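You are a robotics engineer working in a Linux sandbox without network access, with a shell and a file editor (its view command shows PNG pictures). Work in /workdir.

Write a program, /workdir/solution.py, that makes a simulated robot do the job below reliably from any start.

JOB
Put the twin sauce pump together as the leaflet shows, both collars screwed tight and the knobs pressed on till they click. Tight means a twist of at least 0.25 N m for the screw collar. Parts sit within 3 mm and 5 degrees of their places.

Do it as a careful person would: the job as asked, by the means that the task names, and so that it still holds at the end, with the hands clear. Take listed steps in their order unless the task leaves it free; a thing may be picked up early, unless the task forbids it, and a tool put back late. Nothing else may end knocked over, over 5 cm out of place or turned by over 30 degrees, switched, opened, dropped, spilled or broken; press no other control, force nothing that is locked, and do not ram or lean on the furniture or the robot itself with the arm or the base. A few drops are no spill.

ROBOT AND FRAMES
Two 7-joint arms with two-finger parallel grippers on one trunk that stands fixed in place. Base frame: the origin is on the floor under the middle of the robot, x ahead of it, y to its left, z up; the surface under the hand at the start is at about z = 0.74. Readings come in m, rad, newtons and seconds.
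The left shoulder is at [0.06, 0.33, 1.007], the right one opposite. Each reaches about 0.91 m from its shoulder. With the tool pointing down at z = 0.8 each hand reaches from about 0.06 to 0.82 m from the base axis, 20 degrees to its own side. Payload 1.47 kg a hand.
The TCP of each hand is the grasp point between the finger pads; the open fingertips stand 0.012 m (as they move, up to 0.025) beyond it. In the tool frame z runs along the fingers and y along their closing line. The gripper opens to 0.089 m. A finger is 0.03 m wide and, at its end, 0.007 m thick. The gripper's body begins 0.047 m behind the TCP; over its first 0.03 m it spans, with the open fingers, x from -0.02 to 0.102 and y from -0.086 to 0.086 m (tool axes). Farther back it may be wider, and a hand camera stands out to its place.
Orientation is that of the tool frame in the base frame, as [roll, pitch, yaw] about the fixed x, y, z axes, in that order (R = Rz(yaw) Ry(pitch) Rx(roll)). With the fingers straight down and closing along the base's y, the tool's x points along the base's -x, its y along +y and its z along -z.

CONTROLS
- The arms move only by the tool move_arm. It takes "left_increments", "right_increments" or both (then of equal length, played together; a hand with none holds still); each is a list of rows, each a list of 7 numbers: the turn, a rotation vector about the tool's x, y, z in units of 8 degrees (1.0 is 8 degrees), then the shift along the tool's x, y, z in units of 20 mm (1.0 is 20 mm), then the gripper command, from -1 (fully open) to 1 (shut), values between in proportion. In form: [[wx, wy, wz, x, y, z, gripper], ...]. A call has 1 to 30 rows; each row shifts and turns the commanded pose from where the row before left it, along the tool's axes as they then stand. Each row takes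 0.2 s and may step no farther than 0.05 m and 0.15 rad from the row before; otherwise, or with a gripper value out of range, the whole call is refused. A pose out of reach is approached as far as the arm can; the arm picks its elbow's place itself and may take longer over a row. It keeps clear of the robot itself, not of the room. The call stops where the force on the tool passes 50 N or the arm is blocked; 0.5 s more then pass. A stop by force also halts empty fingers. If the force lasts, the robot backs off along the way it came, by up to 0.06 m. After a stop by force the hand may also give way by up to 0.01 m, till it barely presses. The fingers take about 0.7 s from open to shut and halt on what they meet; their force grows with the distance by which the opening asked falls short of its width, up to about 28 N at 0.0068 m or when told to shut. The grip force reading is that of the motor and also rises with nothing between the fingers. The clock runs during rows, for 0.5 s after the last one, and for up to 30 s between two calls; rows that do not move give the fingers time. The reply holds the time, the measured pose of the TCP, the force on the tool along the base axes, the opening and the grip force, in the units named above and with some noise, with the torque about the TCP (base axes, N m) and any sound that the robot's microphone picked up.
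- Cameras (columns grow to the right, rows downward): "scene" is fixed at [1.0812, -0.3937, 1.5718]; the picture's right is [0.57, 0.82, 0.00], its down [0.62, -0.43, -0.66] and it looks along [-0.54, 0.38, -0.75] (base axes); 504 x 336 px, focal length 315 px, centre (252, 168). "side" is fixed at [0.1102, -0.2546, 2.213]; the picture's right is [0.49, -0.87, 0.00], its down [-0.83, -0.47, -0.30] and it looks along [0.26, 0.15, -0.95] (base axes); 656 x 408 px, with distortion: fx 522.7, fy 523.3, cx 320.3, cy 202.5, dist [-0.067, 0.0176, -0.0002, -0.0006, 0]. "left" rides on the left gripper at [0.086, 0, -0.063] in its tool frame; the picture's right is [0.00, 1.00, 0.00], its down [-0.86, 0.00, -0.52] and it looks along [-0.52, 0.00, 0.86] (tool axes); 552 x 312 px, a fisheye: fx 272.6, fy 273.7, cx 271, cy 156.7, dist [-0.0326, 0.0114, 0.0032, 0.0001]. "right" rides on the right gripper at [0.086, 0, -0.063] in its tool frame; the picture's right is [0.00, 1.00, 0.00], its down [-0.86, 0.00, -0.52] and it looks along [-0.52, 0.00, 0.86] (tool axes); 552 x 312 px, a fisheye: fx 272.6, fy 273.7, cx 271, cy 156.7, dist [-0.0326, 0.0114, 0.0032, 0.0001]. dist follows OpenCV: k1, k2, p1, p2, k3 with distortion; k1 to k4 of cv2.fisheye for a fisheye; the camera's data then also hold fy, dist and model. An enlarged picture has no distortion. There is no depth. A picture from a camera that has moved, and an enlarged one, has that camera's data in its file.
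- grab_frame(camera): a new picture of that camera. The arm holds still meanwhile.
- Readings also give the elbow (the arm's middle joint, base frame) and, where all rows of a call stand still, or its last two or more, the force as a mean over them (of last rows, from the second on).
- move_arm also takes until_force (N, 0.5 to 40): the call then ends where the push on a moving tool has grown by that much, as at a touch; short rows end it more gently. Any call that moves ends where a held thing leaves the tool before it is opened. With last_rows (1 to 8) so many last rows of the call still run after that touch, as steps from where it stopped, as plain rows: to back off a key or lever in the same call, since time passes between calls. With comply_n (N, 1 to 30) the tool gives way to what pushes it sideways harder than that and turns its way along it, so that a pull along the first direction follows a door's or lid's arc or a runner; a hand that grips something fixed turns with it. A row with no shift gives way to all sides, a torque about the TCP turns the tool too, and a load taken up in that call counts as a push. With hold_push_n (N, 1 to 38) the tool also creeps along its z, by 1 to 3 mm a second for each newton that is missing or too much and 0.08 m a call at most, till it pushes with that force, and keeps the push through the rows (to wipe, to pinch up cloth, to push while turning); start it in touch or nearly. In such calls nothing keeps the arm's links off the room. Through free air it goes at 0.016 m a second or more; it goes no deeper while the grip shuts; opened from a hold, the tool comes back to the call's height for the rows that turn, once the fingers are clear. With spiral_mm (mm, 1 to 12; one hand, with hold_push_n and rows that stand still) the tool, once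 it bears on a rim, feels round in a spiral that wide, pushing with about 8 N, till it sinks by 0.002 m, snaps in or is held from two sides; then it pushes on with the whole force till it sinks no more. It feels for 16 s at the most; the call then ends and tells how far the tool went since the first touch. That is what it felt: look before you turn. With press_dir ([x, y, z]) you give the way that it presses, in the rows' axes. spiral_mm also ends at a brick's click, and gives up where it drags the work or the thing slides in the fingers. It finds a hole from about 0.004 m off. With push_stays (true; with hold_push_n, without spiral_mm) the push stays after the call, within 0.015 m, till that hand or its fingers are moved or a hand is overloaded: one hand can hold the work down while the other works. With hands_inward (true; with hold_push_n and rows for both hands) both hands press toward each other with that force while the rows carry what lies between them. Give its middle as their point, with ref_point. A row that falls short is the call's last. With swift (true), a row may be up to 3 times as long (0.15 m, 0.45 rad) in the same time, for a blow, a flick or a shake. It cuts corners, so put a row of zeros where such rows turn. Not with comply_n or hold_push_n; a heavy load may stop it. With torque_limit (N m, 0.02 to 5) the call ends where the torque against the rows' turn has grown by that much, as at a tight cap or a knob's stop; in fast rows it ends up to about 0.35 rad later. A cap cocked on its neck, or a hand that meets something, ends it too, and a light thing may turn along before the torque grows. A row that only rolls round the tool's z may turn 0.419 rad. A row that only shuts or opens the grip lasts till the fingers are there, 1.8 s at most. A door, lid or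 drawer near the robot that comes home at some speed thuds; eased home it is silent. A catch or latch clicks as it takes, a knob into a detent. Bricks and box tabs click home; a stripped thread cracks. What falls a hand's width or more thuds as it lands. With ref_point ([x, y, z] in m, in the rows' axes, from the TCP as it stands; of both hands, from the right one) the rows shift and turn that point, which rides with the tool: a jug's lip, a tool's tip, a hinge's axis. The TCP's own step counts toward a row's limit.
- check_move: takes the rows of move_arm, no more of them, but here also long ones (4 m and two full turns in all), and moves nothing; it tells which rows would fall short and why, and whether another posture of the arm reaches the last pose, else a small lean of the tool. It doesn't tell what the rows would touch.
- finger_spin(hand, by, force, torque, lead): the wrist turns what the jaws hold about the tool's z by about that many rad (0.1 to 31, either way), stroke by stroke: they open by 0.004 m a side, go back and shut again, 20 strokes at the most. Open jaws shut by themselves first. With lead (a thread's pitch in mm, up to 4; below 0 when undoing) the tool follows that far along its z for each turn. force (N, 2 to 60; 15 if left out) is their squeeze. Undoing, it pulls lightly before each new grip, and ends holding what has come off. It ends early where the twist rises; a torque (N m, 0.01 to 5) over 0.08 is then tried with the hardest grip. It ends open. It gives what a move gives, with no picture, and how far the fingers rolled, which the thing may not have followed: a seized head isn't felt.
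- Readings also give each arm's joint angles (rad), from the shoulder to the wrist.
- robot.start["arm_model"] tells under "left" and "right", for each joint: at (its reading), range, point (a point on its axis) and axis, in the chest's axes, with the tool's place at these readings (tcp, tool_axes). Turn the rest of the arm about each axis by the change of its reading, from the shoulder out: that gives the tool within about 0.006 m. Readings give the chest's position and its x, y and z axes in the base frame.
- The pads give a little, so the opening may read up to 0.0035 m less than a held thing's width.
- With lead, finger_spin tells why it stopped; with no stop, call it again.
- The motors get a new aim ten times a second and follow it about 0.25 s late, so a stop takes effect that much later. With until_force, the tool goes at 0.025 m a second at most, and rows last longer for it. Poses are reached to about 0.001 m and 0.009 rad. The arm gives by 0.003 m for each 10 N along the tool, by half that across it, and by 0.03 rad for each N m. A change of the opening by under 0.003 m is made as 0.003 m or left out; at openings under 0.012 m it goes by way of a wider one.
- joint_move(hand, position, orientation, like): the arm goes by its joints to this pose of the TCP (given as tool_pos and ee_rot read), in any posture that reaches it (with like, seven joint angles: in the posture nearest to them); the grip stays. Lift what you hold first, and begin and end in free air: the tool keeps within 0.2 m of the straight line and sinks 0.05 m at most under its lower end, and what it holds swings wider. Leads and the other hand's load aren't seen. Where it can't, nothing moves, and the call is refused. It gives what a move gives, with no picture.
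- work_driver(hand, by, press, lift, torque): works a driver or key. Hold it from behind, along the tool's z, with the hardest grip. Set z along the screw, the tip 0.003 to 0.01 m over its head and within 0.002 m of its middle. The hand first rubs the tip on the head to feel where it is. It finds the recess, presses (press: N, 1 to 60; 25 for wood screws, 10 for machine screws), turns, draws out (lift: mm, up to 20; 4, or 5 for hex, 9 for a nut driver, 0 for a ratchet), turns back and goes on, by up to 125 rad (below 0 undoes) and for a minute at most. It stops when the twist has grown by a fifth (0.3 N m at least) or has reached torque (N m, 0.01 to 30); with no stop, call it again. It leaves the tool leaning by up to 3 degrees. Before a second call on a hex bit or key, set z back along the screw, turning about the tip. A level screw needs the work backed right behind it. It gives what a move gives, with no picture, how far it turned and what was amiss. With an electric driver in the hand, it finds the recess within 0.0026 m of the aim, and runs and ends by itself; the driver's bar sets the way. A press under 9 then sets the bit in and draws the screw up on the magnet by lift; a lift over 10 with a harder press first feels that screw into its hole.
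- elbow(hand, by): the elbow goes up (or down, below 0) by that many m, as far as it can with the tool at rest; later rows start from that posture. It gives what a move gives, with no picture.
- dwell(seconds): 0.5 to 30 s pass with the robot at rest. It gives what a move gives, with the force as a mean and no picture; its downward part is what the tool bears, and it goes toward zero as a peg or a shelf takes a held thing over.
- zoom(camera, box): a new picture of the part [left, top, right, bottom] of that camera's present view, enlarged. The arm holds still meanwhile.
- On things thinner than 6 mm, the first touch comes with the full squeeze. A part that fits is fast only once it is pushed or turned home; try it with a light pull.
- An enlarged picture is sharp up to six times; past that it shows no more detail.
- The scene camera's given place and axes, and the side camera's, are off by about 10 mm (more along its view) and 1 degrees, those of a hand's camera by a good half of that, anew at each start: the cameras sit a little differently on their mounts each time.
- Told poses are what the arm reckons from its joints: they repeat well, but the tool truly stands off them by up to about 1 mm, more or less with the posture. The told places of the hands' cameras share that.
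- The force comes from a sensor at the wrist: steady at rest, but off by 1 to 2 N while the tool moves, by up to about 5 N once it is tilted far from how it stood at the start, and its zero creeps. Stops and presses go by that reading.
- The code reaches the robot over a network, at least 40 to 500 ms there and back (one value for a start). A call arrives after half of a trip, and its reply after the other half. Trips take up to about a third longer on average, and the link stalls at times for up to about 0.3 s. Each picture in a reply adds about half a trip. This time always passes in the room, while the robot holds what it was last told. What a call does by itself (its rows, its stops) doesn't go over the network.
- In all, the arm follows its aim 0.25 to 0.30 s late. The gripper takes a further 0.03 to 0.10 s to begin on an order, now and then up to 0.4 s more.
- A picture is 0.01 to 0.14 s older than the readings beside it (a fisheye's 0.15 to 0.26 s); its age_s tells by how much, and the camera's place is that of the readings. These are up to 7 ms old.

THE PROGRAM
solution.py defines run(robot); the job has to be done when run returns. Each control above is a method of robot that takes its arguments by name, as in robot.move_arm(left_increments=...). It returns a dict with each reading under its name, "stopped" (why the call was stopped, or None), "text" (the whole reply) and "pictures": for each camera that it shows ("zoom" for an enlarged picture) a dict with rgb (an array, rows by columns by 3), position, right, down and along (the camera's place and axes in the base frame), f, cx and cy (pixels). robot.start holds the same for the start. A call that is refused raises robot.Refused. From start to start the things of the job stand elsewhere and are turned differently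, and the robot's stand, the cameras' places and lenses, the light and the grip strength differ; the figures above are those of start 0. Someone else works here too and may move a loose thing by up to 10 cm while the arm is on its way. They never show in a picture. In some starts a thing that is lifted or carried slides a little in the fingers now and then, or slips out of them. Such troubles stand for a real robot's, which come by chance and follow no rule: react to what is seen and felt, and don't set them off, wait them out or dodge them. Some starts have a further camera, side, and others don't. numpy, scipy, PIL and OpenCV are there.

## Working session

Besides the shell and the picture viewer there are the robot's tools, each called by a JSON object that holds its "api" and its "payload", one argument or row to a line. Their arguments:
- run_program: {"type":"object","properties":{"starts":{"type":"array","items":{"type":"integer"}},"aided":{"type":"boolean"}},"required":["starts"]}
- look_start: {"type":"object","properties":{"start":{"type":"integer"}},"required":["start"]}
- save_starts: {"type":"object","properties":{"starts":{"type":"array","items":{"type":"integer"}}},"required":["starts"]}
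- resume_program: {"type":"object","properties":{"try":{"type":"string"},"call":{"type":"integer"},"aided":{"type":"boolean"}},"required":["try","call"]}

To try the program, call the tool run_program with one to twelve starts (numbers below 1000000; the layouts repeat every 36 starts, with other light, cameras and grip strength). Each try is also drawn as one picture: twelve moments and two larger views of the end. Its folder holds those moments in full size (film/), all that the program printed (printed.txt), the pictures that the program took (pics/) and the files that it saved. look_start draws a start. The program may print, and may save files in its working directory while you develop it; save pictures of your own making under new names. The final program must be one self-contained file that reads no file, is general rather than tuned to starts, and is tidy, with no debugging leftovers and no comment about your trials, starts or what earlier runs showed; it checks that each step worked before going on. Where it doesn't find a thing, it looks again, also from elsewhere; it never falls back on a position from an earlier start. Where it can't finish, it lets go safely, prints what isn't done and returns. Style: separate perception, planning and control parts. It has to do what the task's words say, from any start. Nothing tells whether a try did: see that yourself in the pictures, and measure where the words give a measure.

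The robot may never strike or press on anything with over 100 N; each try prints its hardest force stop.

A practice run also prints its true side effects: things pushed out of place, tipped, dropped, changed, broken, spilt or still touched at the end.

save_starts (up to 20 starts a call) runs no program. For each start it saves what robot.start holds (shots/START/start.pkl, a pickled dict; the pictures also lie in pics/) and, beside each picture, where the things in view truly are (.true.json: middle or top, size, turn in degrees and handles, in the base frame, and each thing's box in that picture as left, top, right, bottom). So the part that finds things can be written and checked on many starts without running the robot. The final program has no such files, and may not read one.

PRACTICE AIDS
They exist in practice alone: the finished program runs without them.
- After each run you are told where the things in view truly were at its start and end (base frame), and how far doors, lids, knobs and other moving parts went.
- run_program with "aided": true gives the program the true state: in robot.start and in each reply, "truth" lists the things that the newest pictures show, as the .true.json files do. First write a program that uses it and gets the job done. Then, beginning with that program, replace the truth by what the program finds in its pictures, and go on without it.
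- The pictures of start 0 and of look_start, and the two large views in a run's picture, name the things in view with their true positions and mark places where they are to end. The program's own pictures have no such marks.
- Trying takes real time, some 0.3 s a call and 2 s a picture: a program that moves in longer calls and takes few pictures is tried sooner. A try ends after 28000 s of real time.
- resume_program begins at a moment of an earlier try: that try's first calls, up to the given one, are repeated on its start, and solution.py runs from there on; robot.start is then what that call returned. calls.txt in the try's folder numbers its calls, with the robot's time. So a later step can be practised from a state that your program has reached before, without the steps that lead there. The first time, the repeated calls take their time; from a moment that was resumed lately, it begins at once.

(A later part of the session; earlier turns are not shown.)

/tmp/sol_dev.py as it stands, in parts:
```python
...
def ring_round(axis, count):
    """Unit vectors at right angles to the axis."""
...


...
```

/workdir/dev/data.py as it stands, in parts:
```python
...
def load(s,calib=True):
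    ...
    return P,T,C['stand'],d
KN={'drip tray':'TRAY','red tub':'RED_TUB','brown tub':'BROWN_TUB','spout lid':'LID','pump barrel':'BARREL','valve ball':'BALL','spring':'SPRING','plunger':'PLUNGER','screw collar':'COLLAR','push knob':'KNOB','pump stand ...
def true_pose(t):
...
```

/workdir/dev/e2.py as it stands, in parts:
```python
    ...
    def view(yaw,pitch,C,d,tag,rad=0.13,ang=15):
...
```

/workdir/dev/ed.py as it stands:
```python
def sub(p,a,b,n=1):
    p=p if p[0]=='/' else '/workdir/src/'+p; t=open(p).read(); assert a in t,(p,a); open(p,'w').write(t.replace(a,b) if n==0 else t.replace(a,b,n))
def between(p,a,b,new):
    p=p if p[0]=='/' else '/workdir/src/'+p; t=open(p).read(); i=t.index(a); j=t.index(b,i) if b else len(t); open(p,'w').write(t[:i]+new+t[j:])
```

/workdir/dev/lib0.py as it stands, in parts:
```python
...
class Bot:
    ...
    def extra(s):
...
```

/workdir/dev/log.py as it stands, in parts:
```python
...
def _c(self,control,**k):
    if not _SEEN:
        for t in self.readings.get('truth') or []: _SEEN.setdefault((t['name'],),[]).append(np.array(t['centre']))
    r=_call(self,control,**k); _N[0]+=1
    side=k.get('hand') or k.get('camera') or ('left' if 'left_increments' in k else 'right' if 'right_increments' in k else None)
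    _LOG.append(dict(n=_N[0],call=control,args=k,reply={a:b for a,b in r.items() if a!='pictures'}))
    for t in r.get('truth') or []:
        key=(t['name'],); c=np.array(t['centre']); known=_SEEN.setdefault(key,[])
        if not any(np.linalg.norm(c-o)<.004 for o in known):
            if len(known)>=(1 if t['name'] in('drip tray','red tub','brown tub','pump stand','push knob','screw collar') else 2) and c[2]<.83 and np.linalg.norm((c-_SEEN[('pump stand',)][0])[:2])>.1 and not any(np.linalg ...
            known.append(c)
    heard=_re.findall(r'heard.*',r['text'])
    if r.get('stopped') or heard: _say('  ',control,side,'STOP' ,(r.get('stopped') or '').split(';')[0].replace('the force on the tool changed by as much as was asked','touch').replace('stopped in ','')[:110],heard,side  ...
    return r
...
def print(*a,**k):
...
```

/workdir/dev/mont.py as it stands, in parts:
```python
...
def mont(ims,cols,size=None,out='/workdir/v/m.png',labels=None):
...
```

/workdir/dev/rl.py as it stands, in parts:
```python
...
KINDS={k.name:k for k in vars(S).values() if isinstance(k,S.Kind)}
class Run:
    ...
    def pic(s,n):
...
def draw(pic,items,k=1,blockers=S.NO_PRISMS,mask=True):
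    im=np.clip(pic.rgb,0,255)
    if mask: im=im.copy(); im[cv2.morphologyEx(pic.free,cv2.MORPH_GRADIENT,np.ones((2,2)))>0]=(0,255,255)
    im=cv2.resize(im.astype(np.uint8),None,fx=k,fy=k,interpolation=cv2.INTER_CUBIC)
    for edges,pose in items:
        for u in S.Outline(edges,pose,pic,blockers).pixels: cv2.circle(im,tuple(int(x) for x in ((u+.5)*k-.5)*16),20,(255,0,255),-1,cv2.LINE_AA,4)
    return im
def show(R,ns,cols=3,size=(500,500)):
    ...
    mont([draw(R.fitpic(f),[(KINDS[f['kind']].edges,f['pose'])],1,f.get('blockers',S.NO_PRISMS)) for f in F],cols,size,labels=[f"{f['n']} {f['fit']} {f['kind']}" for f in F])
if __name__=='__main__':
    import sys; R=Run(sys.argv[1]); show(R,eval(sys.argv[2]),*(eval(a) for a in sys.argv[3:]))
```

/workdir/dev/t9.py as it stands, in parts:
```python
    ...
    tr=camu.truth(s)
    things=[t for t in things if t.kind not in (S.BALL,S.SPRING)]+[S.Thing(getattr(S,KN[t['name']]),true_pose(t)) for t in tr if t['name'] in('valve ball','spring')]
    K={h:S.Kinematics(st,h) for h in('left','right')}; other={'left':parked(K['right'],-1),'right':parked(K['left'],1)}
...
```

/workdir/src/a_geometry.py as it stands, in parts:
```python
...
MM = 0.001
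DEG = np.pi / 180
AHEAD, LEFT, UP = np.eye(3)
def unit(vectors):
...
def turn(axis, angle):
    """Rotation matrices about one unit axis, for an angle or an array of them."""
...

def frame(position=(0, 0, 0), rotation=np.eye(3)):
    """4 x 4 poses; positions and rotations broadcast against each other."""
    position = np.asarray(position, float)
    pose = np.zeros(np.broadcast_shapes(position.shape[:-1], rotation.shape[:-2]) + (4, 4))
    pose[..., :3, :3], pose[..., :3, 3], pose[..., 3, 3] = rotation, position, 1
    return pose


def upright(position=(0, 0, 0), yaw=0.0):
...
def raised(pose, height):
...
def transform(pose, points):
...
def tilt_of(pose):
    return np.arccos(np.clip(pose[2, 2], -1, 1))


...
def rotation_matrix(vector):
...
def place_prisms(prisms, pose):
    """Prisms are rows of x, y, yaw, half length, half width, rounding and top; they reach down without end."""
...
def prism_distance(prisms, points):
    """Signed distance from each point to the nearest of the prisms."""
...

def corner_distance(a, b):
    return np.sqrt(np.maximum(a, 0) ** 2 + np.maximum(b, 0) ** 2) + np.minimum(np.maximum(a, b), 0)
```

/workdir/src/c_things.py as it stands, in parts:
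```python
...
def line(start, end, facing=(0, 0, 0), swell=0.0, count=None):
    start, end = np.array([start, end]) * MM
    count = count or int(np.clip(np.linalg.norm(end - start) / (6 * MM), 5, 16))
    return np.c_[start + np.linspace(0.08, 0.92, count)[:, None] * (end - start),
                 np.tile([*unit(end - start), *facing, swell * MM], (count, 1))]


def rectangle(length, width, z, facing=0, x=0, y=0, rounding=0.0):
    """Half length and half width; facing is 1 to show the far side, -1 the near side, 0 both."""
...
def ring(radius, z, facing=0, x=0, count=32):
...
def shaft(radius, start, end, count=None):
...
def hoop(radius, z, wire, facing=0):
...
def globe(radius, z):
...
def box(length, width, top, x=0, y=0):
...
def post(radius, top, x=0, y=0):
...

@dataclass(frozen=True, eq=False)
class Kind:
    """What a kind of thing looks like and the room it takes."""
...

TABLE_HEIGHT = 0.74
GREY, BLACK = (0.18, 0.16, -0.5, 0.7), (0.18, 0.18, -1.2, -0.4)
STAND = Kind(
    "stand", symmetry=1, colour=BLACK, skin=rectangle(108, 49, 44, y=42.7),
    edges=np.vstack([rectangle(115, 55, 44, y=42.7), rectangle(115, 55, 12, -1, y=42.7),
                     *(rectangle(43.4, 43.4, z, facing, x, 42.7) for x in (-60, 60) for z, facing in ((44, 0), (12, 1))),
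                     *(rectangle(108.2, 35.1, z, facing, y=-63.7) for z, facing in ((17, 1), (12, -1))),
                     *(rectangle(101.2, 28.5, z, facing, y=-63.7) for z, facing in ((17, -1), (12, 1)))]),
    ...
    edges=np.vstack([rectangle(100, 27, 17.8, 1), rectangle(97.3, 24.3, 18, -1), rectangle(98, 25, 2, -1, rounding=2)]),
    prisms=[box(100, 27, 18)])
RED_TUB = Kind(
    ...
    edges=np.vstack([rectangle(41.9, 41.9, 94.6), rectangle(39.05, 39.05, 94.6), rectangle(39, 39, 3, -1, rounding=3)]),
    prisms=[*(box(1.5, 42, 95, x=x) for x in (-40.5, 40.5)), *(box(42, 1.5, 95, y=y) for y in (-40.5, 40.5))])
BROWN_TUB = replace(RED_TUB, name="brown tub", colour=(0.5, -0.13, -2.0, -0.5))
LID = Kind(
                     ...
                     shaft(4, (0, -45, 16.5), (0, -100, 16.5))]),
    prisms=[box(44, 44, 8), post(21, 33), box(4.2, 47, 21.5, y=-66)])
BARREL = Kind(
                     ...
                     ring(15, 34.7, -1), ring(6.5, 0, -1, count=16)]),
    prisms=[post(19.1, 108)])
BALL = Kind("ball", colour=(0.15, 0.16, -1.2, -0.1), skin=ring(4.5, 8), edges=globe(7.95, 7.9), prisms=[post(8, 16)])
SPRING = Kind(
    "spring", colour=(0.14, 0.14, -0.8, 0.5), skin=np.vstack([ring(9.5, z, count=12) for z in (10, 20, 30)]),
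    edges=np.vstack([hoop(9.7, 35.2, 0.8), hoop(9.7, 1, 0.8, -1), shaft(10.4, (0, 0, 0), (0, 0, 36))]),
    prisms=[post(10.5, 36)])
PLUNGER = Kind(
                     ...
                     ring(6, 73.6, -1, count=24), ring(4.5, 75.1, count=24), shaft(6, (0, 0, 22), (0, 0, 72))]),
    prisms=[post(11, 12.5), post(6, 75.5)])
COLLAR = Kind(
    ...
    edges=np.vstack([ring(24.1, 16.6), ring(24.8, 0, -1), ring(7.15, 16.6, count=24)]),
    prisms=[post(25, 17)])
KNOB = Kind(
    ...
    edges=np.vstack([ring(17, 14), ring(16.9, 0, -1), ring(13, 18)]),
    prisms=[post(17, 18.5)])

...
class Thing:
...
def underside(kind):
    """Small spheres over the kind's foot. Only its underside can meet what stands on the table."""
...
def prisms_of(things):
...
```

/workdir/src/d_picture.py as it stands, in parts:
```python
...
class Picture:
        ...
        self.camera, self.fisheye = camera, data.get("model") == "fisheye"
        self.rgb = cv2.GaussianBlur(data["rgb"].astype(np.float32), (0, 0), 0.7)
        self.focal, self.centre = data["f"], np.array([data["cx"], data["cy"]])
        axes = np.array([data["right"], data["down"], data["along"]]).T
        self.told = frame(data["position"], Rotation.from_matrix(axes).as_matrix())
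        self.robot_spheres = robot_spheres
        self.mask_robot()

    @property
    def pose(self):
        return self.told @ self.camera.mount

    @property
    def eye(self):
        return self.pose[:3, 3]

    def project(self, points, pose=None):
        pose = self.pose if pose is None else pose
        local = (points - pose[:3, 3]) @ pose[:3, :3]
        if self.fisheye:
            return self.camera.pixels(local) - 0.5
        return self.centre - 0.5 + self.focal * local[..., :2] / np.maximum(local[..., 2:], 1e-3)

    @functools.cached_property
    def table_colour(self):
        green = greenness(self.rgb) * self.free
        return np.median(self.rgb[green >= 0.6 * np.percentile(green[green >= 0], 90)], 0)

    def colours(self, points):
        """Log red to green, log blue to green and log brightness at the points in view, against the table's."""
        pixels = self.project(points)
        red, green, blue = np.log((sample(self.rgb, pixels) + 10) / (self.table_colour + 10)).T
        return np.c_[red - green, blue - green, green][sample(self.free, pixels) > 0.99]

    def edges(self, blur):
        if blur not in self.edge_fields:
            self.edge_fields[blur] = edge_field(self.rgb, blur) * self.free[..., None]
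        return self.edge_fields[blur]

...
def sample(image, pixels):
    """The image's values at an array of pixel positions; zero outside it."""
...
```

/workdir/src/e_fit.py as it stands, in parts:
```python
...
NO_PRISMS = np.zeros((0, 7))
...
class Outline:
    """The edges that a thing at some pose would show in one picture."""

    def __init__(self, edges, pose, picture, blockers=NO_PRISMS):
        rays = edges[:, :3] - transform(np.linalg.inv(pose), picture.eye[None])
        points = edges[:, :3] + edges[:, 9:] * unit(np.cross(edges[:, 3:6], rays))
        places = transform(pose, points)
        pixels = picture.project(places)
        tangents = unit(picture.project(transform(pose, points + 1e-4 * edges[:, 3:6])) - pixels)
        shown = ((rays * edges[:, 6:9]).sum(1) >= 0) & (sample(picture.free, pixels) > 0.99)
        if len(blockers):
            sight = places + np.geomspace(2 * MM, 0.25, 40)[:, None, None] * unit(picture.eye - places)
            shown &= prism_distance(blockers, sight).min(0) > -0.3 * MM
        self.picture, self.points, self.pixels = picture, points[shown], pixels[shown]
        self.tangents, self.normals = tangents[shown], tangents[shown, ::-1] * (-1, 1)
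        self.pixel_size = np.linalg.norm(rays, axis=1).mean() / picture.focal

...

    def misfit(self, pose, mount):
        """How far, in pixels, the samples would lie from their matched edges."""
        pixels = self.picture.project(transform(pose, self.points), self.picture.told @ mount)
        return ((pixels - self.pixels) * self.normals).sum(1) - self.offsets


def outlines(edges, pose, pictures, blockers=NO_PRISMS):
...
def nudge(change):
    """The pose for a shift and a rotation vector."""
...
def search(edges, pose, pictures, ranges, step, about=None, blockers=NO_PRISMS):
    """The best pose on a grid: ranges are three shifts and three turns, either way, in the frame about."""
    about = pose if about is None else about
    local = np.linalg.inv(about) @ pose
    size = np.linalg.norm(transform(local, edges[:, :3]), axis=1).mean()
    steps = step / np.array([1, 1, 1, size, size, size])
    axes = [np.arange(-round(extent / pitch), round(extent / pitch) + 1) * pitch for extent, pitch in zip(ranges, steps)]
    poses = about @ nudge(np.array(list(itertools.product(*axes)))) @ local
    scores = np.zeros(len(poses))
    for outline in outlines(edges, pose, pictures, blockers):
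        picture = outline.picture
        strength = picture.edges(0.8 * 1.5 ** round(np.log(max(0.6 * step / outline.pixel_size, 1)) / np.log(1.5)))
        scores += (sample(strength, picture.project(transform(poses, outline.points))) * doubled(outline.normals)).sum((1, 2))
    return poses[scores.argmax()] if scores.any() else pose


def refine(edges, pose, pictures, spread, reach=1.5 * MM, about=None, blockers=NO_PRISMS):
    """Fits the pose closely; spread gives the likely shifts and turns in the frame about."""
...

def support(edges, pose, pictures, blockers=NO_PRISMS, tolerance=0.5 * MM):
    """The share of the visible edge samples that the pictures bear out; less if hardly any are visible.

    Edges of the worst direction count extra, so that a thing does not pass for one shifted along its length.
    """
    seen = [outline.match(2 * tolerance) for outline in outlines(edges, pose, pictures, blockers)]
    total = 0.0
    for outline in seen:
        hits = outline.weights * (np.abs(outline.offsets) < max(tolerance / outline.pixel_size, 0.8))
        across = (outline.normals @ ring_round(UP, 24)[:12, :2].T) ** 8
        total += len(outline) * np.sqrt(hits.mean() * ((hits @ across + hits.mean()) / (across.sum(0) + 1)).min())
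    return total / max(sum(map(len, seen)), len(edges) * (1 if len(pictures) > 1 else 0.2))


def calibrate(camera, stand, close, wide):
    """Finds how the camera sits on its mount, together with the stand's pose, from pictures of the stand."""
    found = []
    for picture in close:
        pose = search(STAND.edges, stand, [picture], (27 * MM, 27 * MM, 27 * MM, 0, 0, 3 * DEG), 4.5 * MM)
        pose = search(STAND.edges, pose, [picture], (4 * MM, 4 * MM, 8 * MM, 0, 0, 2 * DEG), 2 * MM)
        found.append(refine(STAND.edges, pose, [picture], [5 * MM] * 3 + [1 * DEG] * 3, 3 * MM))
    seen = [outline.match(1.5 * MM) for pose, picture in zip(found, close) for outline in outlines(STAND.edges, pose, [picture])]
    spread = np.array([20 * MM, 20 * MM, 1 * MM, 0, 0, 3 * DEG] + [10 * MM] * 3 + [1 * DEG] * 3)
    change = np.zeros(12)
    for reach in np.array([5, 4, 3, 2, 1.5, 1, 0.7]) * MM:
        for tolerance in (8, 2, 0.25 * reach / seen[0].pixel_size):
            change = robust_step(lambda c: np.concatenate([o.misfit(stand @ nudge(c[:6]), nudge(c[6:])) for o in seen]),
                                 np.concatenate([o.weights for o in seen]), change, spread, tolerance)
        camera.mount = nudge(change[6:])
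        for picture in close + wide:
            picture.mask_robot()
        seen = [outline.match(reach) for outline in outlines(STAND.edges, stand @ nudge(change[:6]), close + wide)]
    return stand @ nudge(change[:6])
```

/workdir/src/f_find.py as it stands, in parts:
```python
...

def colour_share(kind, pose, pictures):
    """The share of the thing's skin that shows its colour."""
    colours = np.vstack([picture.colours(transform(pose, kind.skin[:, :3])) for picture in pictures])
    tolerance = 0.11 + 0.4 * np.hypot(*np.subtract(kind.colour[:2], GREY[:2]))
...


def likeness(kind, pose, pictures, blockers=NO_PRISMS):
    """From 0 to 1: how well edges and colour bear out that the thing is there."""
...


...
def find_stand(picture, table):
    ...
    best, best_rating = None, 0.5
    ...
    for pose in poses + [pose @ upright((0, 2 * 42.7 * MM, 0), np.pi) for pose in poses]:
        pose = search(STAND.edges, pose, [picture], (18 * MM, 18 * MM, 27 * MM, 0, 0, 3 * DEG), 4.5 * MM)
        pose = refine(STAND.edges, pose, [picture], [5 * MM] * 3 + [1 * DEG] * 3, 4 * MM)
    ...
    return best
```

View /workdir/v/m.png

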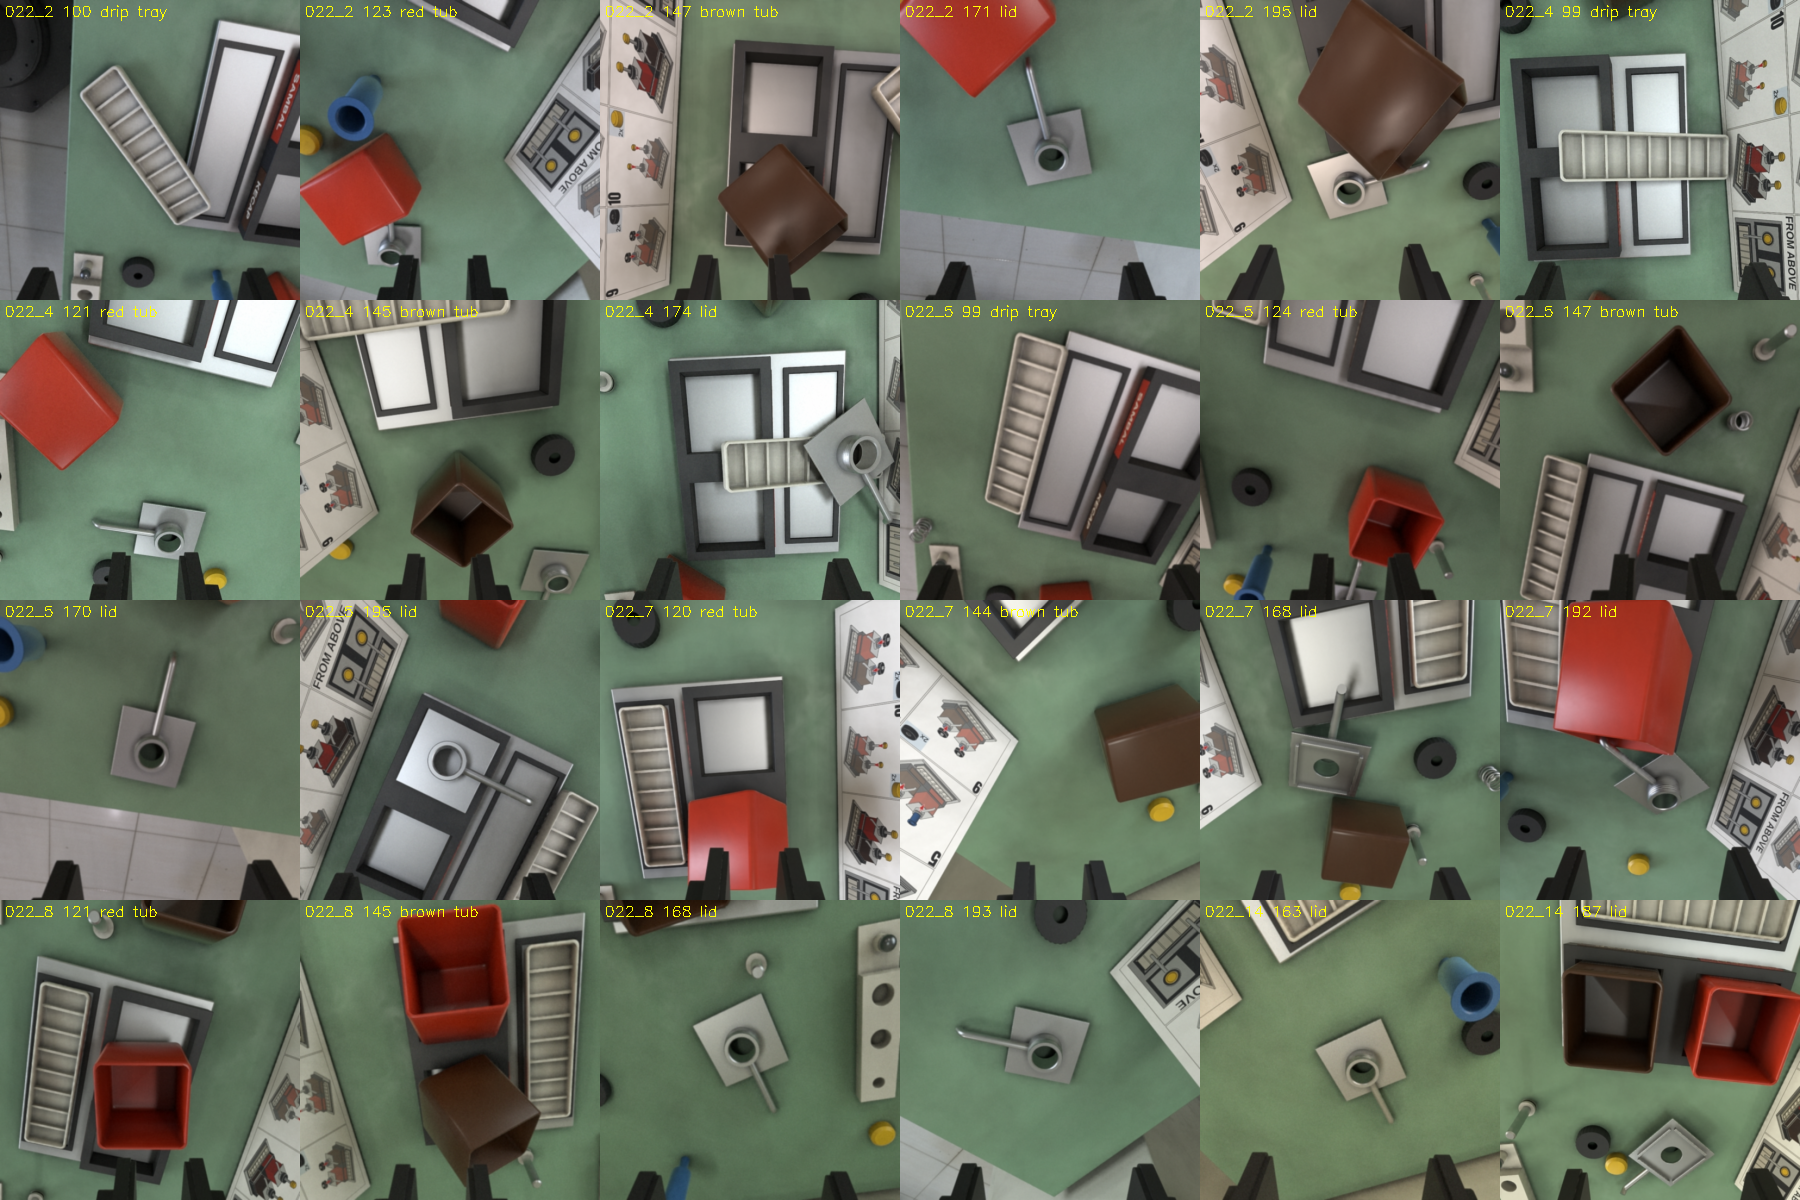

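```bash
cd /workdir/dev
python3 - <<'E'
from ed import *
import re
# --- geometry
sub('a_geometry.py','''def corner_distance(a, b):''','''def polygon_distance(corners, points):
    """Signed distance from points in a plane to a polygon."""
    sides, offsets = np.roll(corners, -1, axis=0) - corners, points[..., None, :] - corners
    along = np.clip((offsets * sides).sum(-1) / (sides ** 2).sum(-1), 0, 1)
    distance = np.sqrt(((offsets - along[..., None] * sides) ** 2).sum(-1).min(-1))
    level = (offsets[..., 1] >= 0) != (offsets[..., 1] >= sides[:, 1])
    before = (offsets[..., 0] * sides[:, 1] < offsets[..., 1] * sides[:, 0]) == (sides[:, 1] > 0)
    return np.where((level & before).sum(-1) % 2, -distance, distance)


def corner_distance(a, b):''')
sub('a_geometry.py','''def frame(position''','''def sphere_round(count):
    """Unit vectors spread evenly over all directions."""
    z, angles = np.linspace(-1, 1, 2 * count + 1)[1::2], 2.39996 * np.arange(count)
    return np.c_[np.sqrt(1 - z ** 2) * np.cos(angles), np.sqrt(1 - z ** 2) * np.sin(angles), z]


def frame(position''')
sub('a_geometry.py','np.arccos(np.clip(pose[2, 2], -1, 1))','np.arccos(np.clip(pose[..., 2, 2], -1, 1))')
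# --- things
between('c_things.py','@dataclass(frozen=True, eq=False)\nclass Kind','TABLE_HEIGHT = ','''def coil(radius, bottom, top, turns, wire):
    angles = np.linspace(0, 2 * np.pi * turns, 20 * turns)
    path = np.c_[radius * np.cos(angles), radius * np.sin(angles), np.linspace(bottom, top, len(angles))] * MM
    return np.vstack([np.c_[path, unit(np.gradient(path, axis=0)), np.tile((0, 0, 0, side * wire * MM), (len(path), 1))] for side in (-1, 1)])


INSIDE = -100  # The offset of a profile's corners that lie on no surface.


class Body:
    """A solid: an anticlockwise profile of offsets and heights, swept round a rectangle of half length and half width."""

    def __init__(self, *profile, length=0, width=0, pose=np.eye(4)):
        self.profile, self.core, self.pose = np.array(profile) * MM, np.array([length, width]) * MM, pose
        corners = {(x * length, y * width) for x in (-1, 1) for y in (-1, 1)}
        edges = [rectangle(length + offset, width + offset, z) if length else ring(offset, z, count=int(np.clip(1.3 * offset, 12, 32)))
                 for offset, z in profile if offset != INSIDE]
        edges += [shaft(offset, (*corner, bottom), (*corner, top)) for (offset, bottom), (next_offset, top) in zip(profile, profile[1:])
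                  for corner in corners if offset == next_offset and top > bottom + 5]
        edges = np.vstack(edges)
        self.edges = np.c_[transform(pose, edges[:, :3]), edges[:, 3:6] @ pose[:3, :3].T, edges[:, 6:]]
        self.rim = self.edges[self.edges[:, 9] == 0, :3]

    def distance(self, points):
        local = transform(np.linalg.inv(self.pose), points)
        offset = corner_distance(*np.moveaxis(np.abs(local[..., :2]) - self.core, -1, 0))
        return polygon_distance(self.profile.astype(np.float32), np.stack([offset, local[..., 2]], -1).astype(np.float32))


def solid(offset, bottom, top, **placing):
    return Body((INSIDE, bottom), (offset, bottom), (offset, top), (INSIDE, top), **placing)


def tube(inner, outer, bottom, top, **placing):
    return Body((inner, bottom), (outer, bottom), (outer, top), (inner, top), **placing)


def basin(length, width, top):
    return Body((INSIDE, 0), (3.3, 0), (5, 1.7), (5, top), (2.15, top), (2.15, 3), (INSIDE, 3), length=length - 5, width=width - 5)


def body_distance(bodies, points):
    return np.min([body.distance(points) for body in bodies], 0)


class Shape:
    """Edge samples. With bodies, just those show that form an outline and that the bodies do not hide."""
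    SIGHT = (np.array([-4, -2.5, -1.2, 1.2, 2.5, 4]) * MM, -np.arange(6, 110, 2) * MM)

    def __init__(self, edges, bodies=()):
        self.edges, self.bodies = edges, bodies
        self.usual_count = len(self.seen_from(np.array([0.1, 0.2, 0.3]))[0])

    def seen_from(self, eye):
        """The points and tangents that show."""
        rays = unit(self.edges[:, :3] - eye)
        points = self.edges[:, :3] + self.edges[:, 9:] * unit(np.cross(self.edges[:, 3:6], rays))
        shown = (rays * self.edges[:, 6:9]).sum(1) >= 0
        for steps in self.SIGHT if self.bodies else ():
            shown[shown] = body_distance(self.bodies, points[shown] + steps[:, None, None] * rays[shown]).min(0) > -0.35 * MM
        return points[shown], self.edges[shown, 3:6]


@dataclass(frozen=True, eq=False)
class Kind:
    """What a kind of thing looks like and the room it takes. Its edges and prisms hold while it stands upright."""
    name: str
    edges: np.ndarray
    prisms: list
    skin: np.ndarray  # Samples that show its colour from any side.
    colour: tuple  # Against the table's: log red to green, log blue to green, least and most log brightness.
    symmetry: int = 0  # Turns about the vertical that leave it the same; 0 if it is round.
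    bodies: tuple = ()  # For the parts that may fall.
    wire: np.ndarray = None  # The edges of a part that is seen through.

    @functools.cached_property
    def standing(self):
        return Shape(self.edges)

    @functools.cached_property
    def all_round(self):
        return Shape(np.vstack([body.edges for body in self.bodies]), self.bodies) if self.wire is None else Shape(self.wire)

    @functools.cached_property
    def hull(self):
        return np.vstack([self.edges[:, :3], underside(self)[:, :3]])

    @functools.cached_property
    def middle(self):
        return (self.hull.min(0) + self.hull.max(0)) / 2

    @functools.cached_property
    def flesh(self):
        """Points spread through its bodies."""
        points = np.random.default_rng(0).uniform(self.hull.min(0), self.hull.max(0), (6000, 3))
        return points[body_distance(self.bodies, points) < -0.5 * MM][:120]


''')
sub('c_things.py','''    prisms=[box(100, 27, 18)])''','''    prisms=[box(100, 27, 18)], bodies=(basin(100, 27, 18),))''')
sub('c_things.py','''for y in (-40.5, 40.5))])
BROWN''','''for y in (-40.5, 40.5))],
    bodies=(basin(42, 42, 94.7),))
BROWN''')
sub('c_things.py','''box(4.2, 47, 21.5, y=-66)])''','''box(4.2, 47, 21.5, y=-66)],
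    bodies=(solid(0, 5, 8, length=44, width=44), tube(0, 3, 0, 5, length=35.5, width=35.5), tube(16.2, 20.2, 5, 32.8),
            solid(4, 20, 110, pose=frame((0, 0, 16.5 * MM), turn(AHEAD, 90 * DEG)))))''')
sub('c_things.py','''    prisms=[post(19.1, 108)])''','''    prisms=[post(19.1, 108)],
    bodies=(Body((4, 0), (6.5, 0), (6.5, 24.5), (14.9, 34.7), (14.9, 105), (19, 105), (19, 108), (11.8, 108), (11.8, 40), (4, 35)),))''')
sub('c_things.py','''BALL = Kind("ball", colour=(0.15, 0.16, -1.2, -0.1), skin=ring(4.5, 8), edges=globe(7.95, 7.9), prisms=[post(8, 16)])''','''BALL = Kind(
    "ball", colour=(0.15, 0.16, -1.2, -0.1), skin=ring(4.5, 8), edges=globe(7.95, 7.9), wire=globe(7.95, 7.9),
    prisms=[post(8, 16)], bodies=(Body((INSIDE, 0), (3.3, 0), (8, 4.7), (8, 11.3), (3.3, 16), (INSIDE, 16)),))''')
sub('c_things.py','''    prisms=[post(10.5, 36)])''','''    wire=np.vstack([hoop(9.7, 0.8, 0.8), coil(9.7, 0.8, 35.2, 5, 0.8), hoop(9.7, 35.2, 0.8)]),
    prisms=[post(10.5, 36)], bodies=(tube(8, 10.5, 0, 36),))''')
sub('c_things.py','''post(6, 75.5)])''','''post(6, 75.5)], bodies=(solid(11, 0, 12.3), solid(6, 12, 75))) '''.rstrip())
sub('c_things.py','''    prisms=[post(25, 17)])''','''    prisms=[post(25, 17)], bodies=(Body((22, 0), (24.7, 0), (24.7, 16.4), (7.15, 16.4), (7.15, 14), (22, 14)),))''')
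sub('c_things.py','''    prisms=[post(17, 18.5)])''','''    prisms=[post(17, 18.5)], bodies=(Body((6.3, 0), (17, 0), (17, 14), (13, 18), (INSIDE, 18), (INSIDE, 10), (6.3, 10)),))''')
between('c_things.py','''    @property
    def prisms(self):''','''    @property
    def hull''','''    @property
    def stands(self):
        return tilt_of(self.pose) < 4 * DEG

    @property
    def shape(self):
        return self.kind.standing if self.stands else self.kind.all_round

    @property
    def prisms(self):
        if self.stands:
            return place_prisms(self.kind.prisms, self.pose)
        rims = [transform(self.pose, body.rim).astype(np.float32) for body in self.kind.bodies]
        covers = [(*cv2.minAreaRect(rim[:, :2].copy()), rim[:, 2].max()) for rim in rims]
        return np.array([(*centre, angle * DEG, size[0] / 2, size[1] / 2, 0, top) for centre, size, angle, top in covers])

''')
# --- fit: shapes instead of edges
between('e_fit.py','    def __init__(self, edges, pose, picture','        places = ','''    def __init__(self, shape, pose, picture, blockers=NO_PRISMS):
        eye = transform(np.linalg.inv(pose), picture.eye[None])
        points, directions = shape.seen_from(eye)
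''')
sub('e_fit.py','1e-4 * edges[:, 3:6]','1e-4 * directions')
sub('e_fit.py','shown = ((rays * edges[:, 6:9]).sum(1) >= 0) & (sample(picture.free, pixels) > 0.99)','shown = sample(picture.free, pixels) > 0.99')
sub('e_fit.py','np.linalg.norm(rays, axis=1).mean()','np.linalg.norm(points - eye, axis=1).mean()')
sub('e_fit.py',"len(edges) * (1 if len(pictures) > 1 else 0.2))","shape.usual_count * (1.25 if len(pictures) > 1 else 0.25))")
sub('e_fit.py','transform(local, edges[:, :3])','transform(local, shape.edges[:, :3])')
t=open('/workdir/src/e_fit.py').read(); t=re.sub(r'\(edges, ','(shape, ',t).replace('STAND.edges','STAND.standing'); open('/workdir/src/e_fit.py','w').write(t)
for f in ('/workdir/src/f_find.py','/workdir/src/g_scene.py','/workdir/dev/log.py'):
    t=open(f).read(); t=re.sub(r'(search|refine|support|Outline)\((kind|STAND|thing\.kind)\.edges',r'\1(\2.standing',t); open(f,'w').write(t)
sub('/workdir/dev/rl.py','S.Outline(edges,pose,pic,blockers)','S.Outline(edges if isinstance(edges,S.Shape) else S.Shape(edges),pose,pic,blockers)')
E
cat > ../src/f_findany.py <<'E'
# ======================================================================================
# Perception: finding parts that fell, in whatever pose they lie
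# ======================================================================================

LIKE_FALLEN = 0.6
SIGHT_LINES = sphere_round(150).astype(np.float32)
RESTS = np.vstack([turn(AHEAD, np.arange(4) * 90 * DEG), turn(LEFT, np.array([-90, 90]) * DEG)])


@functools.cache
def sketches(kind, count=40):
    """For each line of sight: points and tangents of the outline, as many for each."""
    views = [np.hstack(kind.all_round.seen_from(kind.middle + 0.35 * sight)) for sight in SIGHT_LINES]
    return np.array([view[np.linspace(0, len(view) - 1, count).round().astype(int)] for view in views], np.float32)


class Relief:
    """The height of what is known to stand on the table."""
    CELL = 2 * MM

    def __init__(self, bounds, height, prisms):
        self.corner = bounds[0] - 0.05
        cells = np.moveaxis(np.indices(((bounds[1] - bounds[0] + 0.1) / self.CELL).astype(int)), 0, -1)
        ground = np.dstack([self.corner + cells * self.CELL, np.zeros(cells.shape[:2])])
        self.heights = np.full(cells.shape[:2], height, np.float32)
        for prism in prisms[np.argsort(prisms[:, 6])]:
            self.heights[prism_distance([prism], ground) < -1 * MM] = prism[6]

    def at(self, points):
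        cells = np.clip(((points[..., :2] - self.corner) / self.CELL + 0.5).astype(int), 0, np.array(self.heights.shape) - 1)
        return self.heights[cells[..., 0], cells[..., 1]]


class Clues:
    """One picture prepared for rating many poses at once."""
    DIRECTIONS = 12

    def __init__(self, picture, relief):
        self.picture = picture
        field = picture.edges(1.0)
        angles = np.linspace(0, 2 * np.pi, self.DIRECTIONS, endpoint=False)
        strength = np.linalg.norm(field, axis=2)
        self.gaps = np.array([cv2.distanceTransform(((strength < 0.2) | (field @ (np.cos(a), np.sin(a)) < 0.85 * strength)).astype(np.uint8),
                                                    cv2.DIST_L2, 3) for a in angles]) / picture.focal
        pixels = np.moveaxis(np.indices(picture.free.shape)[::-1, 1::3, 1::3], 0, -1)
        rays = np.dstack([(pixels - picture.centre + 0.5) / picture.focal, np.ones(pixels.shape[:2])]) @ picture.pose[:3, :3].T
        backdrop = np.zeros(pixels.shape[:2], np.float32)
        for z in np.arange(relief.heights.min(), relief.heights.max(), 3 * MM):
            backdrop[relief.at(picture.eye + rays * (z - picture.eye[2]) / np.minimum(rays[..., 2:], -0.1)) >= z] = z
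        self.backdrop = np.where(picture.free > 0, cv2.resize(backdrop, picture.free.shape[::-1], interpolation=cv2.INTER_NEAREST), np.inf)
        self.tints = {}

    def look(self, points):
        """The points in the camera's axes, their pixels, and whether nothing known hides them."""
        local = transform(np.linalg.inv(self.picture.pose).astype(np.float32), points)
        pixels = local[..., :2] * (self.picture.focal / np.maximum(local[..., 2:], 0.01)) + self.picture.centre.astype(np.float32)
        columns, rows = (np.clip(pixels[..., i].astype(np.int32), 0, size - 1) for i, size in enumerate(self.backdrop.shape[::-1]))
        return local, (rows, columns), points[..., 2] > self.backdrop[rows, columns] - 6 * MM

    def colour(self, kind, points):
        """Whether each point shows, and whether it shows the kind's colour."""
        if kind not in self.tints:
            match = has_colour(kind, self.picture.tints(self.picture.rgb)).astype(np.uint8)
            self.tints[kind] = cv2.morphologyEx(match, cv2.MORPH_CLOSE, np.ones((7, 7))) > 0
        _, pixels, shown = self.look(points)
        return shown, shown & self.tints[kind][pixels]

    def outline(self, kind, poses, tolerance):
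        """Whether each sample of the outline shows, and how near it lies to an edge of its direction."""
        rotations = poses[:, :3, :3]
        sight = np.einsum("nji,nj->ni", rotations, self.picture.eye - transform(poses, kind.middle[None])[:, 0]).astype(np.float32)
        sketch = sketches(kind)[(sight @ SIGHT_LINES.T).argmax(1)]
        local, pixels, shown = self.look(transform(poses, sketch[..., :3]))
        tangents = sketch[..., 3:] @ (rotations.transpose(0, 2, 1) @ self.picture.pose[:3, :3].astype(np.float32))
        across, down = (tangents[..., i] * local[..., 2] - local[..., i] * tangents[..., 2] for i in (0, 1))
        direction = (np.arctan2(across, -down) * (self.DIRECTIONS / np.pi) + self.DIRECTIONS + 0.5).astype(np.int32) % self.DIRECTIONS
        return shown, shown / (1 + (self.gaps[(direction, *pixels)] * local[..., 2] / np.float32(tolerance)) ** 2)


class Hunt:
    """Breeds poses of a part, from guesses all over the pictured area, until they fit the pictures."""

    def __init__(self, pictures, bounds, height, known):
        self.pictures, self.bounds, self.height, self.known = pictures, bounds, height, known
        self.relief = Relief(bounds, height, prisms_of(known))
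        self.clues = [Clues(picture, self.relief) for picture in pictures]
        self.random = np.random.default_rng(0)

    def ratings(self, kind, poses, tolerance):
        ratings = []
        for batch in np.array_split(poses.astype(np.float32), len(poses) // 2000 + 1):
            flesh = transform(batch, kind.flesh[:16].astype(np.float32))
            ratings.append(share([clues.outline(kind, batch, tolerance) for clues in self.clues])
                           * np.sqrt(share([clues.colour(kind, flesh) for clues in self.clues])))
        return np.concatenate(ratings)

    def guesses(self, kind, count):
        """Poses that rest on what is known, round places that show the kind's colour in all pictures."""
        places = self.random.uniform((*self.bounds[0], 2 * MM), (*self.bounds[1], min(2 * np.ptp(kind.hull, axis=0))), (400000, 3))
        places[:, 2] += self.relief.at(places)
        shown, right = np.sum([clues.colour(kind, places.astype(np.float32)) for clues in self.clues], 0)
        places = places[(shown > 1) & (right > 0.6 * shown)]
        if not len(places):
            return np.zeros((0, 4, 4))
        odds = np.where(self.relief.at(places) < self.height + 1 * MM, 4.0, 1.0)
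        places = self.random.choice(places, count, p=odds / odds.sum())
        sway = self.random.normal(size=(count, 3)) * self.random.choice([0.03, 0.1, 0.3], (count, 1))
        rotations = turn(UP, self.random.uniform(0, 2 * np.pi, count)) @ rotation_matrix(sway) @ self.random.choice(RESTS, count)
        poses = frame(places, rotations if kind is not BALL else np.eye(3)) @ frame(-self.random.choice(kind.flesh, count))
        rim = transform(poses, np.vstack([kind.flesh[:20], *(body.rim[::6] for body in kind.bodies)]))
        return raised(poses, (self.relief.at(rim) - rim[..., 2]).max(1))

    def best_poses(self, kind):
        poses, size = self.guesses(kind, 60000), np.linalg.norm(kind.flesh - kind.middle, axis=1).mean()
        for step, kept in zip(np.geomspace(6 * MM, 0.8 * MM, 12), np.geomspace(500, 12, 12).astype(int)):
            poses = poses[np.argsort(-self.ratings(kind, poses, step))]
            niches = np.c_[transform(poses, kind.middle[None])[:, 0, :2] / (0.6 * size), 1.2 * poses[:, :3, 2]].round()
            parents = poses[np.sort(np.unique(niches, axis=0, return_index=True)[1])[:kept]]
            changes = step * self.random.normal(size=(30 + 1200 // kept, len(parents), 6)) * self.random.uniform(0.2, 1.2, (1, len(parents), 1))
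            changes[..., 3:] *= (kind is not BALL) / size
            changes[0] = 0
            poses = (parents @ frame(kind.middle) @ nudge(changes.reshape(-1, 6)).reshape(*changes.shape[:2], 4, 4) @ frame(-kind.middle)).reshape(-1, 4, 4)
        return parents

    def find(self, kind):
        """The part of this kind that the pictures bear out best, or None."""
        blockers = prisms_of(self.known)
        fits = [fit_freely(kind, pose, self.pictures, blockers) for pose in self.best_poses(kind)[:6]]
        return sorted([(np.sqrt(support(kind.all_round, pose, self.pictures, blockers, 0.8 * MM)), pose) for pose in fits], key=lambda pair: -pair[0])


def share(findings):
    """The share of good samples among those that show in several pictures; less if too few show."""
    shown, good = np.sum([(shown.mean(1), good.mean(1)) for shown, good in findings], 0)
    return good / np.maximum(shown + 0.3, 2)


def fit_freely(kind, pose, pictures, blockers):
    spread = [2 * MM] * 3 + [4 * DEG * (kind is not BALL)] * 3
    return refine(kind.all_round, pose, pictures, spread, 2 * MM, pose @ frame(kind.middle), blockers)


E
python3 - <<'E'
from ed import *
between('d_picture.py','    def colours(self, points):','    def edges(self','''    def tints(self, rgb):
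        """Log red to green, log blue to green and log brightness, against the table's."""
        red, green, blue = np.moveaxis(np.log((rgb + 10) / (self.table_colour + 10)), -1, 0)
        return np.stack([red - green, blue - green, green], -1)

    def colours(self, points):
        """The tints at those of the points that are in view."""
        pixels = self.project(points)
        return self.tints(sample(self.rgb, pixels))[sample(self.free, pixels) > 0.99]

''')
between('f_find.py','def colour_share','def likeness','''def has_colour(kind, tints):
    tolerance = 0.11 + 0.4 * np.hypot(*np.subtract(kind.colour[:2], GREY[:2]))
    right = np.linalg.norm(tints[..., :2] - kind.colour[:2], axis=-1) < tolerance
    return right & (tints[..., 2] > kind.colour[2]) & (tints[..., 2] < kind.colour[3])


def colour_share(kind, pose, pictures):
    """The share of the thing's skin that shows its colour."""
    tints = np.vstack([picture.colours(transform(pose, kind.skin[:, :3])) for picture in pictures])
    return has_colour(kind, tints).sum() / max(len(tints), 8)


''')
E
cat > h1.py <<'E'
"hunt on the drop data: h1.py REGEX runs... ; results cached in /tmp/hunt"
from rl import *
import sys,re,time,os
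from multiprocessing import Pool
NAMES={'lid':'spout lid','barrel':'pump barrel','ball':'valve ball','collar':'screw collar','knob':'push knob'}
ALL='021_1 021_11 022_2 022_4 022_5 022_7 022_8 022_14 022_13 022_16 022_17 022_19'.split()
def crop(im,p,c,r,n=200):
    u=p.project(np.array([c]))[0]; h=r*p.focal/np.linalg.norm(p.eye-c); k=im.shape[0]/p.rgb.shape[0]; u=(u+.5)*k-.5; h*=k
    return cv2.warpAffine(im,np.array([[n/2/h,0,n/2-u[0]*n/2/h],[0,n/2/h,n/2-u[1]*n/2/h]]),(n,n),flags=cv2.INTER_AREA)
def one(a):
    name,pat=a; cv2.setNumThreads(1); R=Run(name.replace('_','_start')); out=[]; extra=[]
    for d in R.log:
        if 'drop' not in d or not d['pics']: continue
        f=f'/tmp/hunt/{name}_{d["n"]}.pkl'
        if re.search(pat,d['drop']):
            k=KINDS[d['drop']]; P=[R.pic(n) for n in d['pics']]; known=[S.Thing(KINDS[a],b,c) for a,b,c in d['known']]+extra
            t=time.time(); H=S.Hunt(P,d['table'],d['height'],known); res=H.find(k); t=time.time()-t
            T=[x['centre'] for n in d['pics'] for x in R.calls[n]['reply']['truth'] if x['name']==NAMES.get(k.name,k.name)]
            r=dict(name=name,n=d['n'],kind=k.name,res=res,T=T,t=t,known=[(x.kind.name,x.pose,x.assembled) for x in known])
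            pickle.dump(r,open(f,'wb')); out.append(r)
        if os.path.exists(f):
            r=pickle.load(open(f,'rb'))
            if r['res'] and r['res'][0][0]>.7: extra.append(S.Thing(KINDS[r['kind']],r['res'][0][1]))
    return out
def line(r):
    k=KINDS[r['kind']]
    if not r['res']: return f"{r['name']}:{r['n']} {r['kind']} none"
    s,p=r['res'][0]; c=S.transform(p,k.middle[None])[0]; e=min([np.linalg.norm(c-t) for t in r['T']],default=9)
    far=[s2 for s2,q in r['res'] if np.linalg.norm(S.transform(q,k.middle[None])[0]-c)>.008 or abs(q[:3,2]@p[:3,2])<.9 or (q[:3,2]@p[:3,2]<0 and k is not S.SPRING)]
    return f"{r['name'][1:]}:{r['n']} {s:.2f}/{max(far,default=0):.2f} e{e*1000:.0f} t{np.degrees(S.tilt_of(p)):.0f}"
if __name__=='__main__':
    os.makedirs('/tmp/hunt',exist_ok=True)
    with Pool(2) as pool: O=sum(pool.map(one,[(n,sys.argv[1]) for n in sys.argv[2:] or ALL],1),[])
    for kind in KINDS:
        L=[line(r) for r in O if r['kind']==kind]
        if L: print(kind,'%.0fs'%np.mean([r['t'] for r in O if r['kind']==kind]),' | '.join(L))
E
export OMP_NUM_THREADS=1 OPENBLAS_NUM_THREADS=1; time python3 h1.py . 022_2 022_7
```

```text
drip tray 10s 22_2:100 0.89/0.85 e1 t171
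red tub 12s 22_2:123 0.88/0.83 e2 t89 | 22_7:120 0.78/0.63 e3 t65
brown tub 12s 22_2:147 0.91/0.87 e1 t65 | 22_7:144 0.80/0.70 e2 t90
lid 16s 22_2:171 0.89/0.78 e3 t1 | 22_2:195 0.87/0.85 e3 t0 | 22_7:168 0.82/0.73 e2 t155 | 22_7:192 0.60/0.58 e152 t124
barrel 10s 22_2:218 0.93/0.60 e2 t86 | 22_2:242 0.92/0.65 e0 t86 | 22_7:216 0.90/0.56 e1 t87 | 22_7:239 0.91/0.52 e1 t86
ball 7s 22_2:266 0.90/0.00 e2 t0 | 22_2:290 0.63/0.60 e16 t0 | 22_7:262 0.85/0.84 e4 t0 | 22_7:286 0.86/0.55 e175 t0
spring 9s 22_2:314 0.64/0.00 e176 t151 | 22_2:340 0.86/0.79 e3 t175 | 22_7:310 0.82/0.00 e1 t70 | 22_7:333 0.72/0.70 e16 t117
plunger 9s 22_2:364 0.84/0.66 e1 t91 | 22_2:388 0.68/0.66 e147 t65 | 22_7:357 0.74/0.68 e108 t73 | 22_7:380 0.67/0.64 e426 t119
collar 9s 22_2:412 0.76/0.67 e48 t94 | 22_2:436 0.86/0.68 e348 t2 | 22_7:401 0.81/0.00 e2 t9 | 22_7:425 0.90/0.80 e408 t145
knob 7s 022_2:460 knob none | 22_2:476 0.76/0.76 e784 t19 | 22_7:449 0.83/0.74 e5 t2 | 22_7:473 0.97/0.82 e596 t3
real	2m50.963s
user	4m56.928s
sys	0m5.856s
```

```bash
cd /workdir/dev; python3 - <<'E'
from ed import *
sub('c_things.py','(6 * MM), 5, 16))','(6 * MM), 1, 16))')
sub('c_things.py','''    prisms=[box(100, 27, 18)], bodies=(basin(100, 27, 18),))''','''    prisms=[box(100, 27, 18)],
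    bodies=(basin(100, 27, 18), *(solid(0, 0.5, RIB, length=1.2, width=24.5, pose=frame((x * MM, 0, 0))) for x in range(-75, 76, 25))))'''.replace('RIB','16'))
between('e_fit.py','def support(','def calibrate','''def support(shape, pose, pictures, blockers=NO_PRISMS, tolerance=0.5 * MM):
    """The share of the visible edge samples that the pictures bear out; less if hardly any are visible.

    Edges of the worst direction count extra, so that a thing does not pass for one shifted along its length.
    """
    seen, total = outlines(shape, pose, pictures, blockers), 0.0
    for outline in seen:
        hits = outline.hits(tolerance)
        across = (outline.normals @ ring_round(UP, 24)[:12, :2].T) ** 8
        total += len(outline) * np.sqrt(hits.mean() * ((hits @ across + hits.mean()) / (across.sum(0) + 1)).min())
    return total / max(sum(map(len, seen)), shape.usual_count * (1.25 if len(pictures) > 1 else 0.25))


def evidence(shape, pose, pictures, blockers):
    """Edge samples borne out less those that are not: of two poses with one outline, the one that explains more wins."""
    return sum((outline.hits(0.7 * MM) - 0.55).sum() for outline in outlines(shape, pose, pictures, blockers))


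''')
sub('e_fit.py','''    def misfit(self''','''    def hits(self, tolerance):
        """For each sample, from 0 to 1: whether a clear edge lies within the tolerance."""
        self.match(2 * tolerance)
        return self.weights * (np.abs(self.offsets) < max(tolerance / self.pixel_size, 0.8))

    def misfit(self''')
between('f_findany.py','        return sorted([','\n\ndef share','''        fits.sort(key=lambda pose: -evidence(kind.all_round, pose, self.pictures, blockers))
        return [(np.sqrt(support(kind.all_round, pose, self.pictures, blockers, 0.8 * MM)), pose) for pose in fits]
''')
sub('f_findany.py','self.best_poses(kind)[:6]','self.best_poses(kind)[:8]')
E
cat > h2.py <<'E'
"overlay montage of cached hunt results: h2.py REGEX [size cols views]"
from h1 import *
size,cols,views=(eval(a) for a in (sys.argv[2:5] or ['150','12','(1,)']))
ims=[];L=[]
for name in ALL:
    R=None
    for f in sorted(glob.glob(f'/tmp/hunt/{name}_*.pkl')):
        r=pickle.load(open(f,'rb'))
        if not re.search(sys.argv[1],f"{name[1:]}:{r['n']} {r['kind']}") or not r['res']: continue
        R=R or Run(name.replace('_','_start')); d=[d for d in R.log if 'drop' in d and d['n']==r['n']][0]; k=KINDS[r['kind']]; s,pose=r['res'][0]
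        b=S.prisms_of(S.Thing(KINDS[a],b,c) for a,b,c in r['known']); P=[R.pic(n) for n in d['pics']]
        P.sort(key=lambda p:-len(S.Outline(k.all_round,pose,p,b))); c=S.transform(pose,k.middle[None])[0]; rad=np.linalg.norm(k.hull-k.middle,axis=1).max()*1.05+.008
        for v in range(len(views)):
            p=P[min(v,len(P)-1)]; im=crop(np.clip(p.rgb,0,255).astype(np.uint8),p,c,rad,size); u0=p.project(c[None])[0]; h=rad*p.focal/np.linalg.norm(p.eye-c)
            for u in S.Outline(k.all_round,pose,p,b).pixels[::1+(k is S.SPRING)*2]: cv2.circle(im,tuple(int(x) for x in ((u-u0)*size/2/h+size/2)*16),10,(255,0,255),-1,cv2.LINE_AA,4)
            ims.append(im); L.append(f"{name[1:]}:{r['n']} {s*100:.0f} t{np.degrees(S.tilt_of(pose)):.0f}")
mont(ims,cols,(size,size),labels=L)
E
export OMP_NUM_THREADS=1 OPENBLAS_NUM_THREADS=1; rm /tmp/hunt/*; time python3 h1.py . > /tmp/h1.txt
```

```text
Still running in the background as job /tmp/bash_jobs.1000/59237697766b (pid 5716).
```

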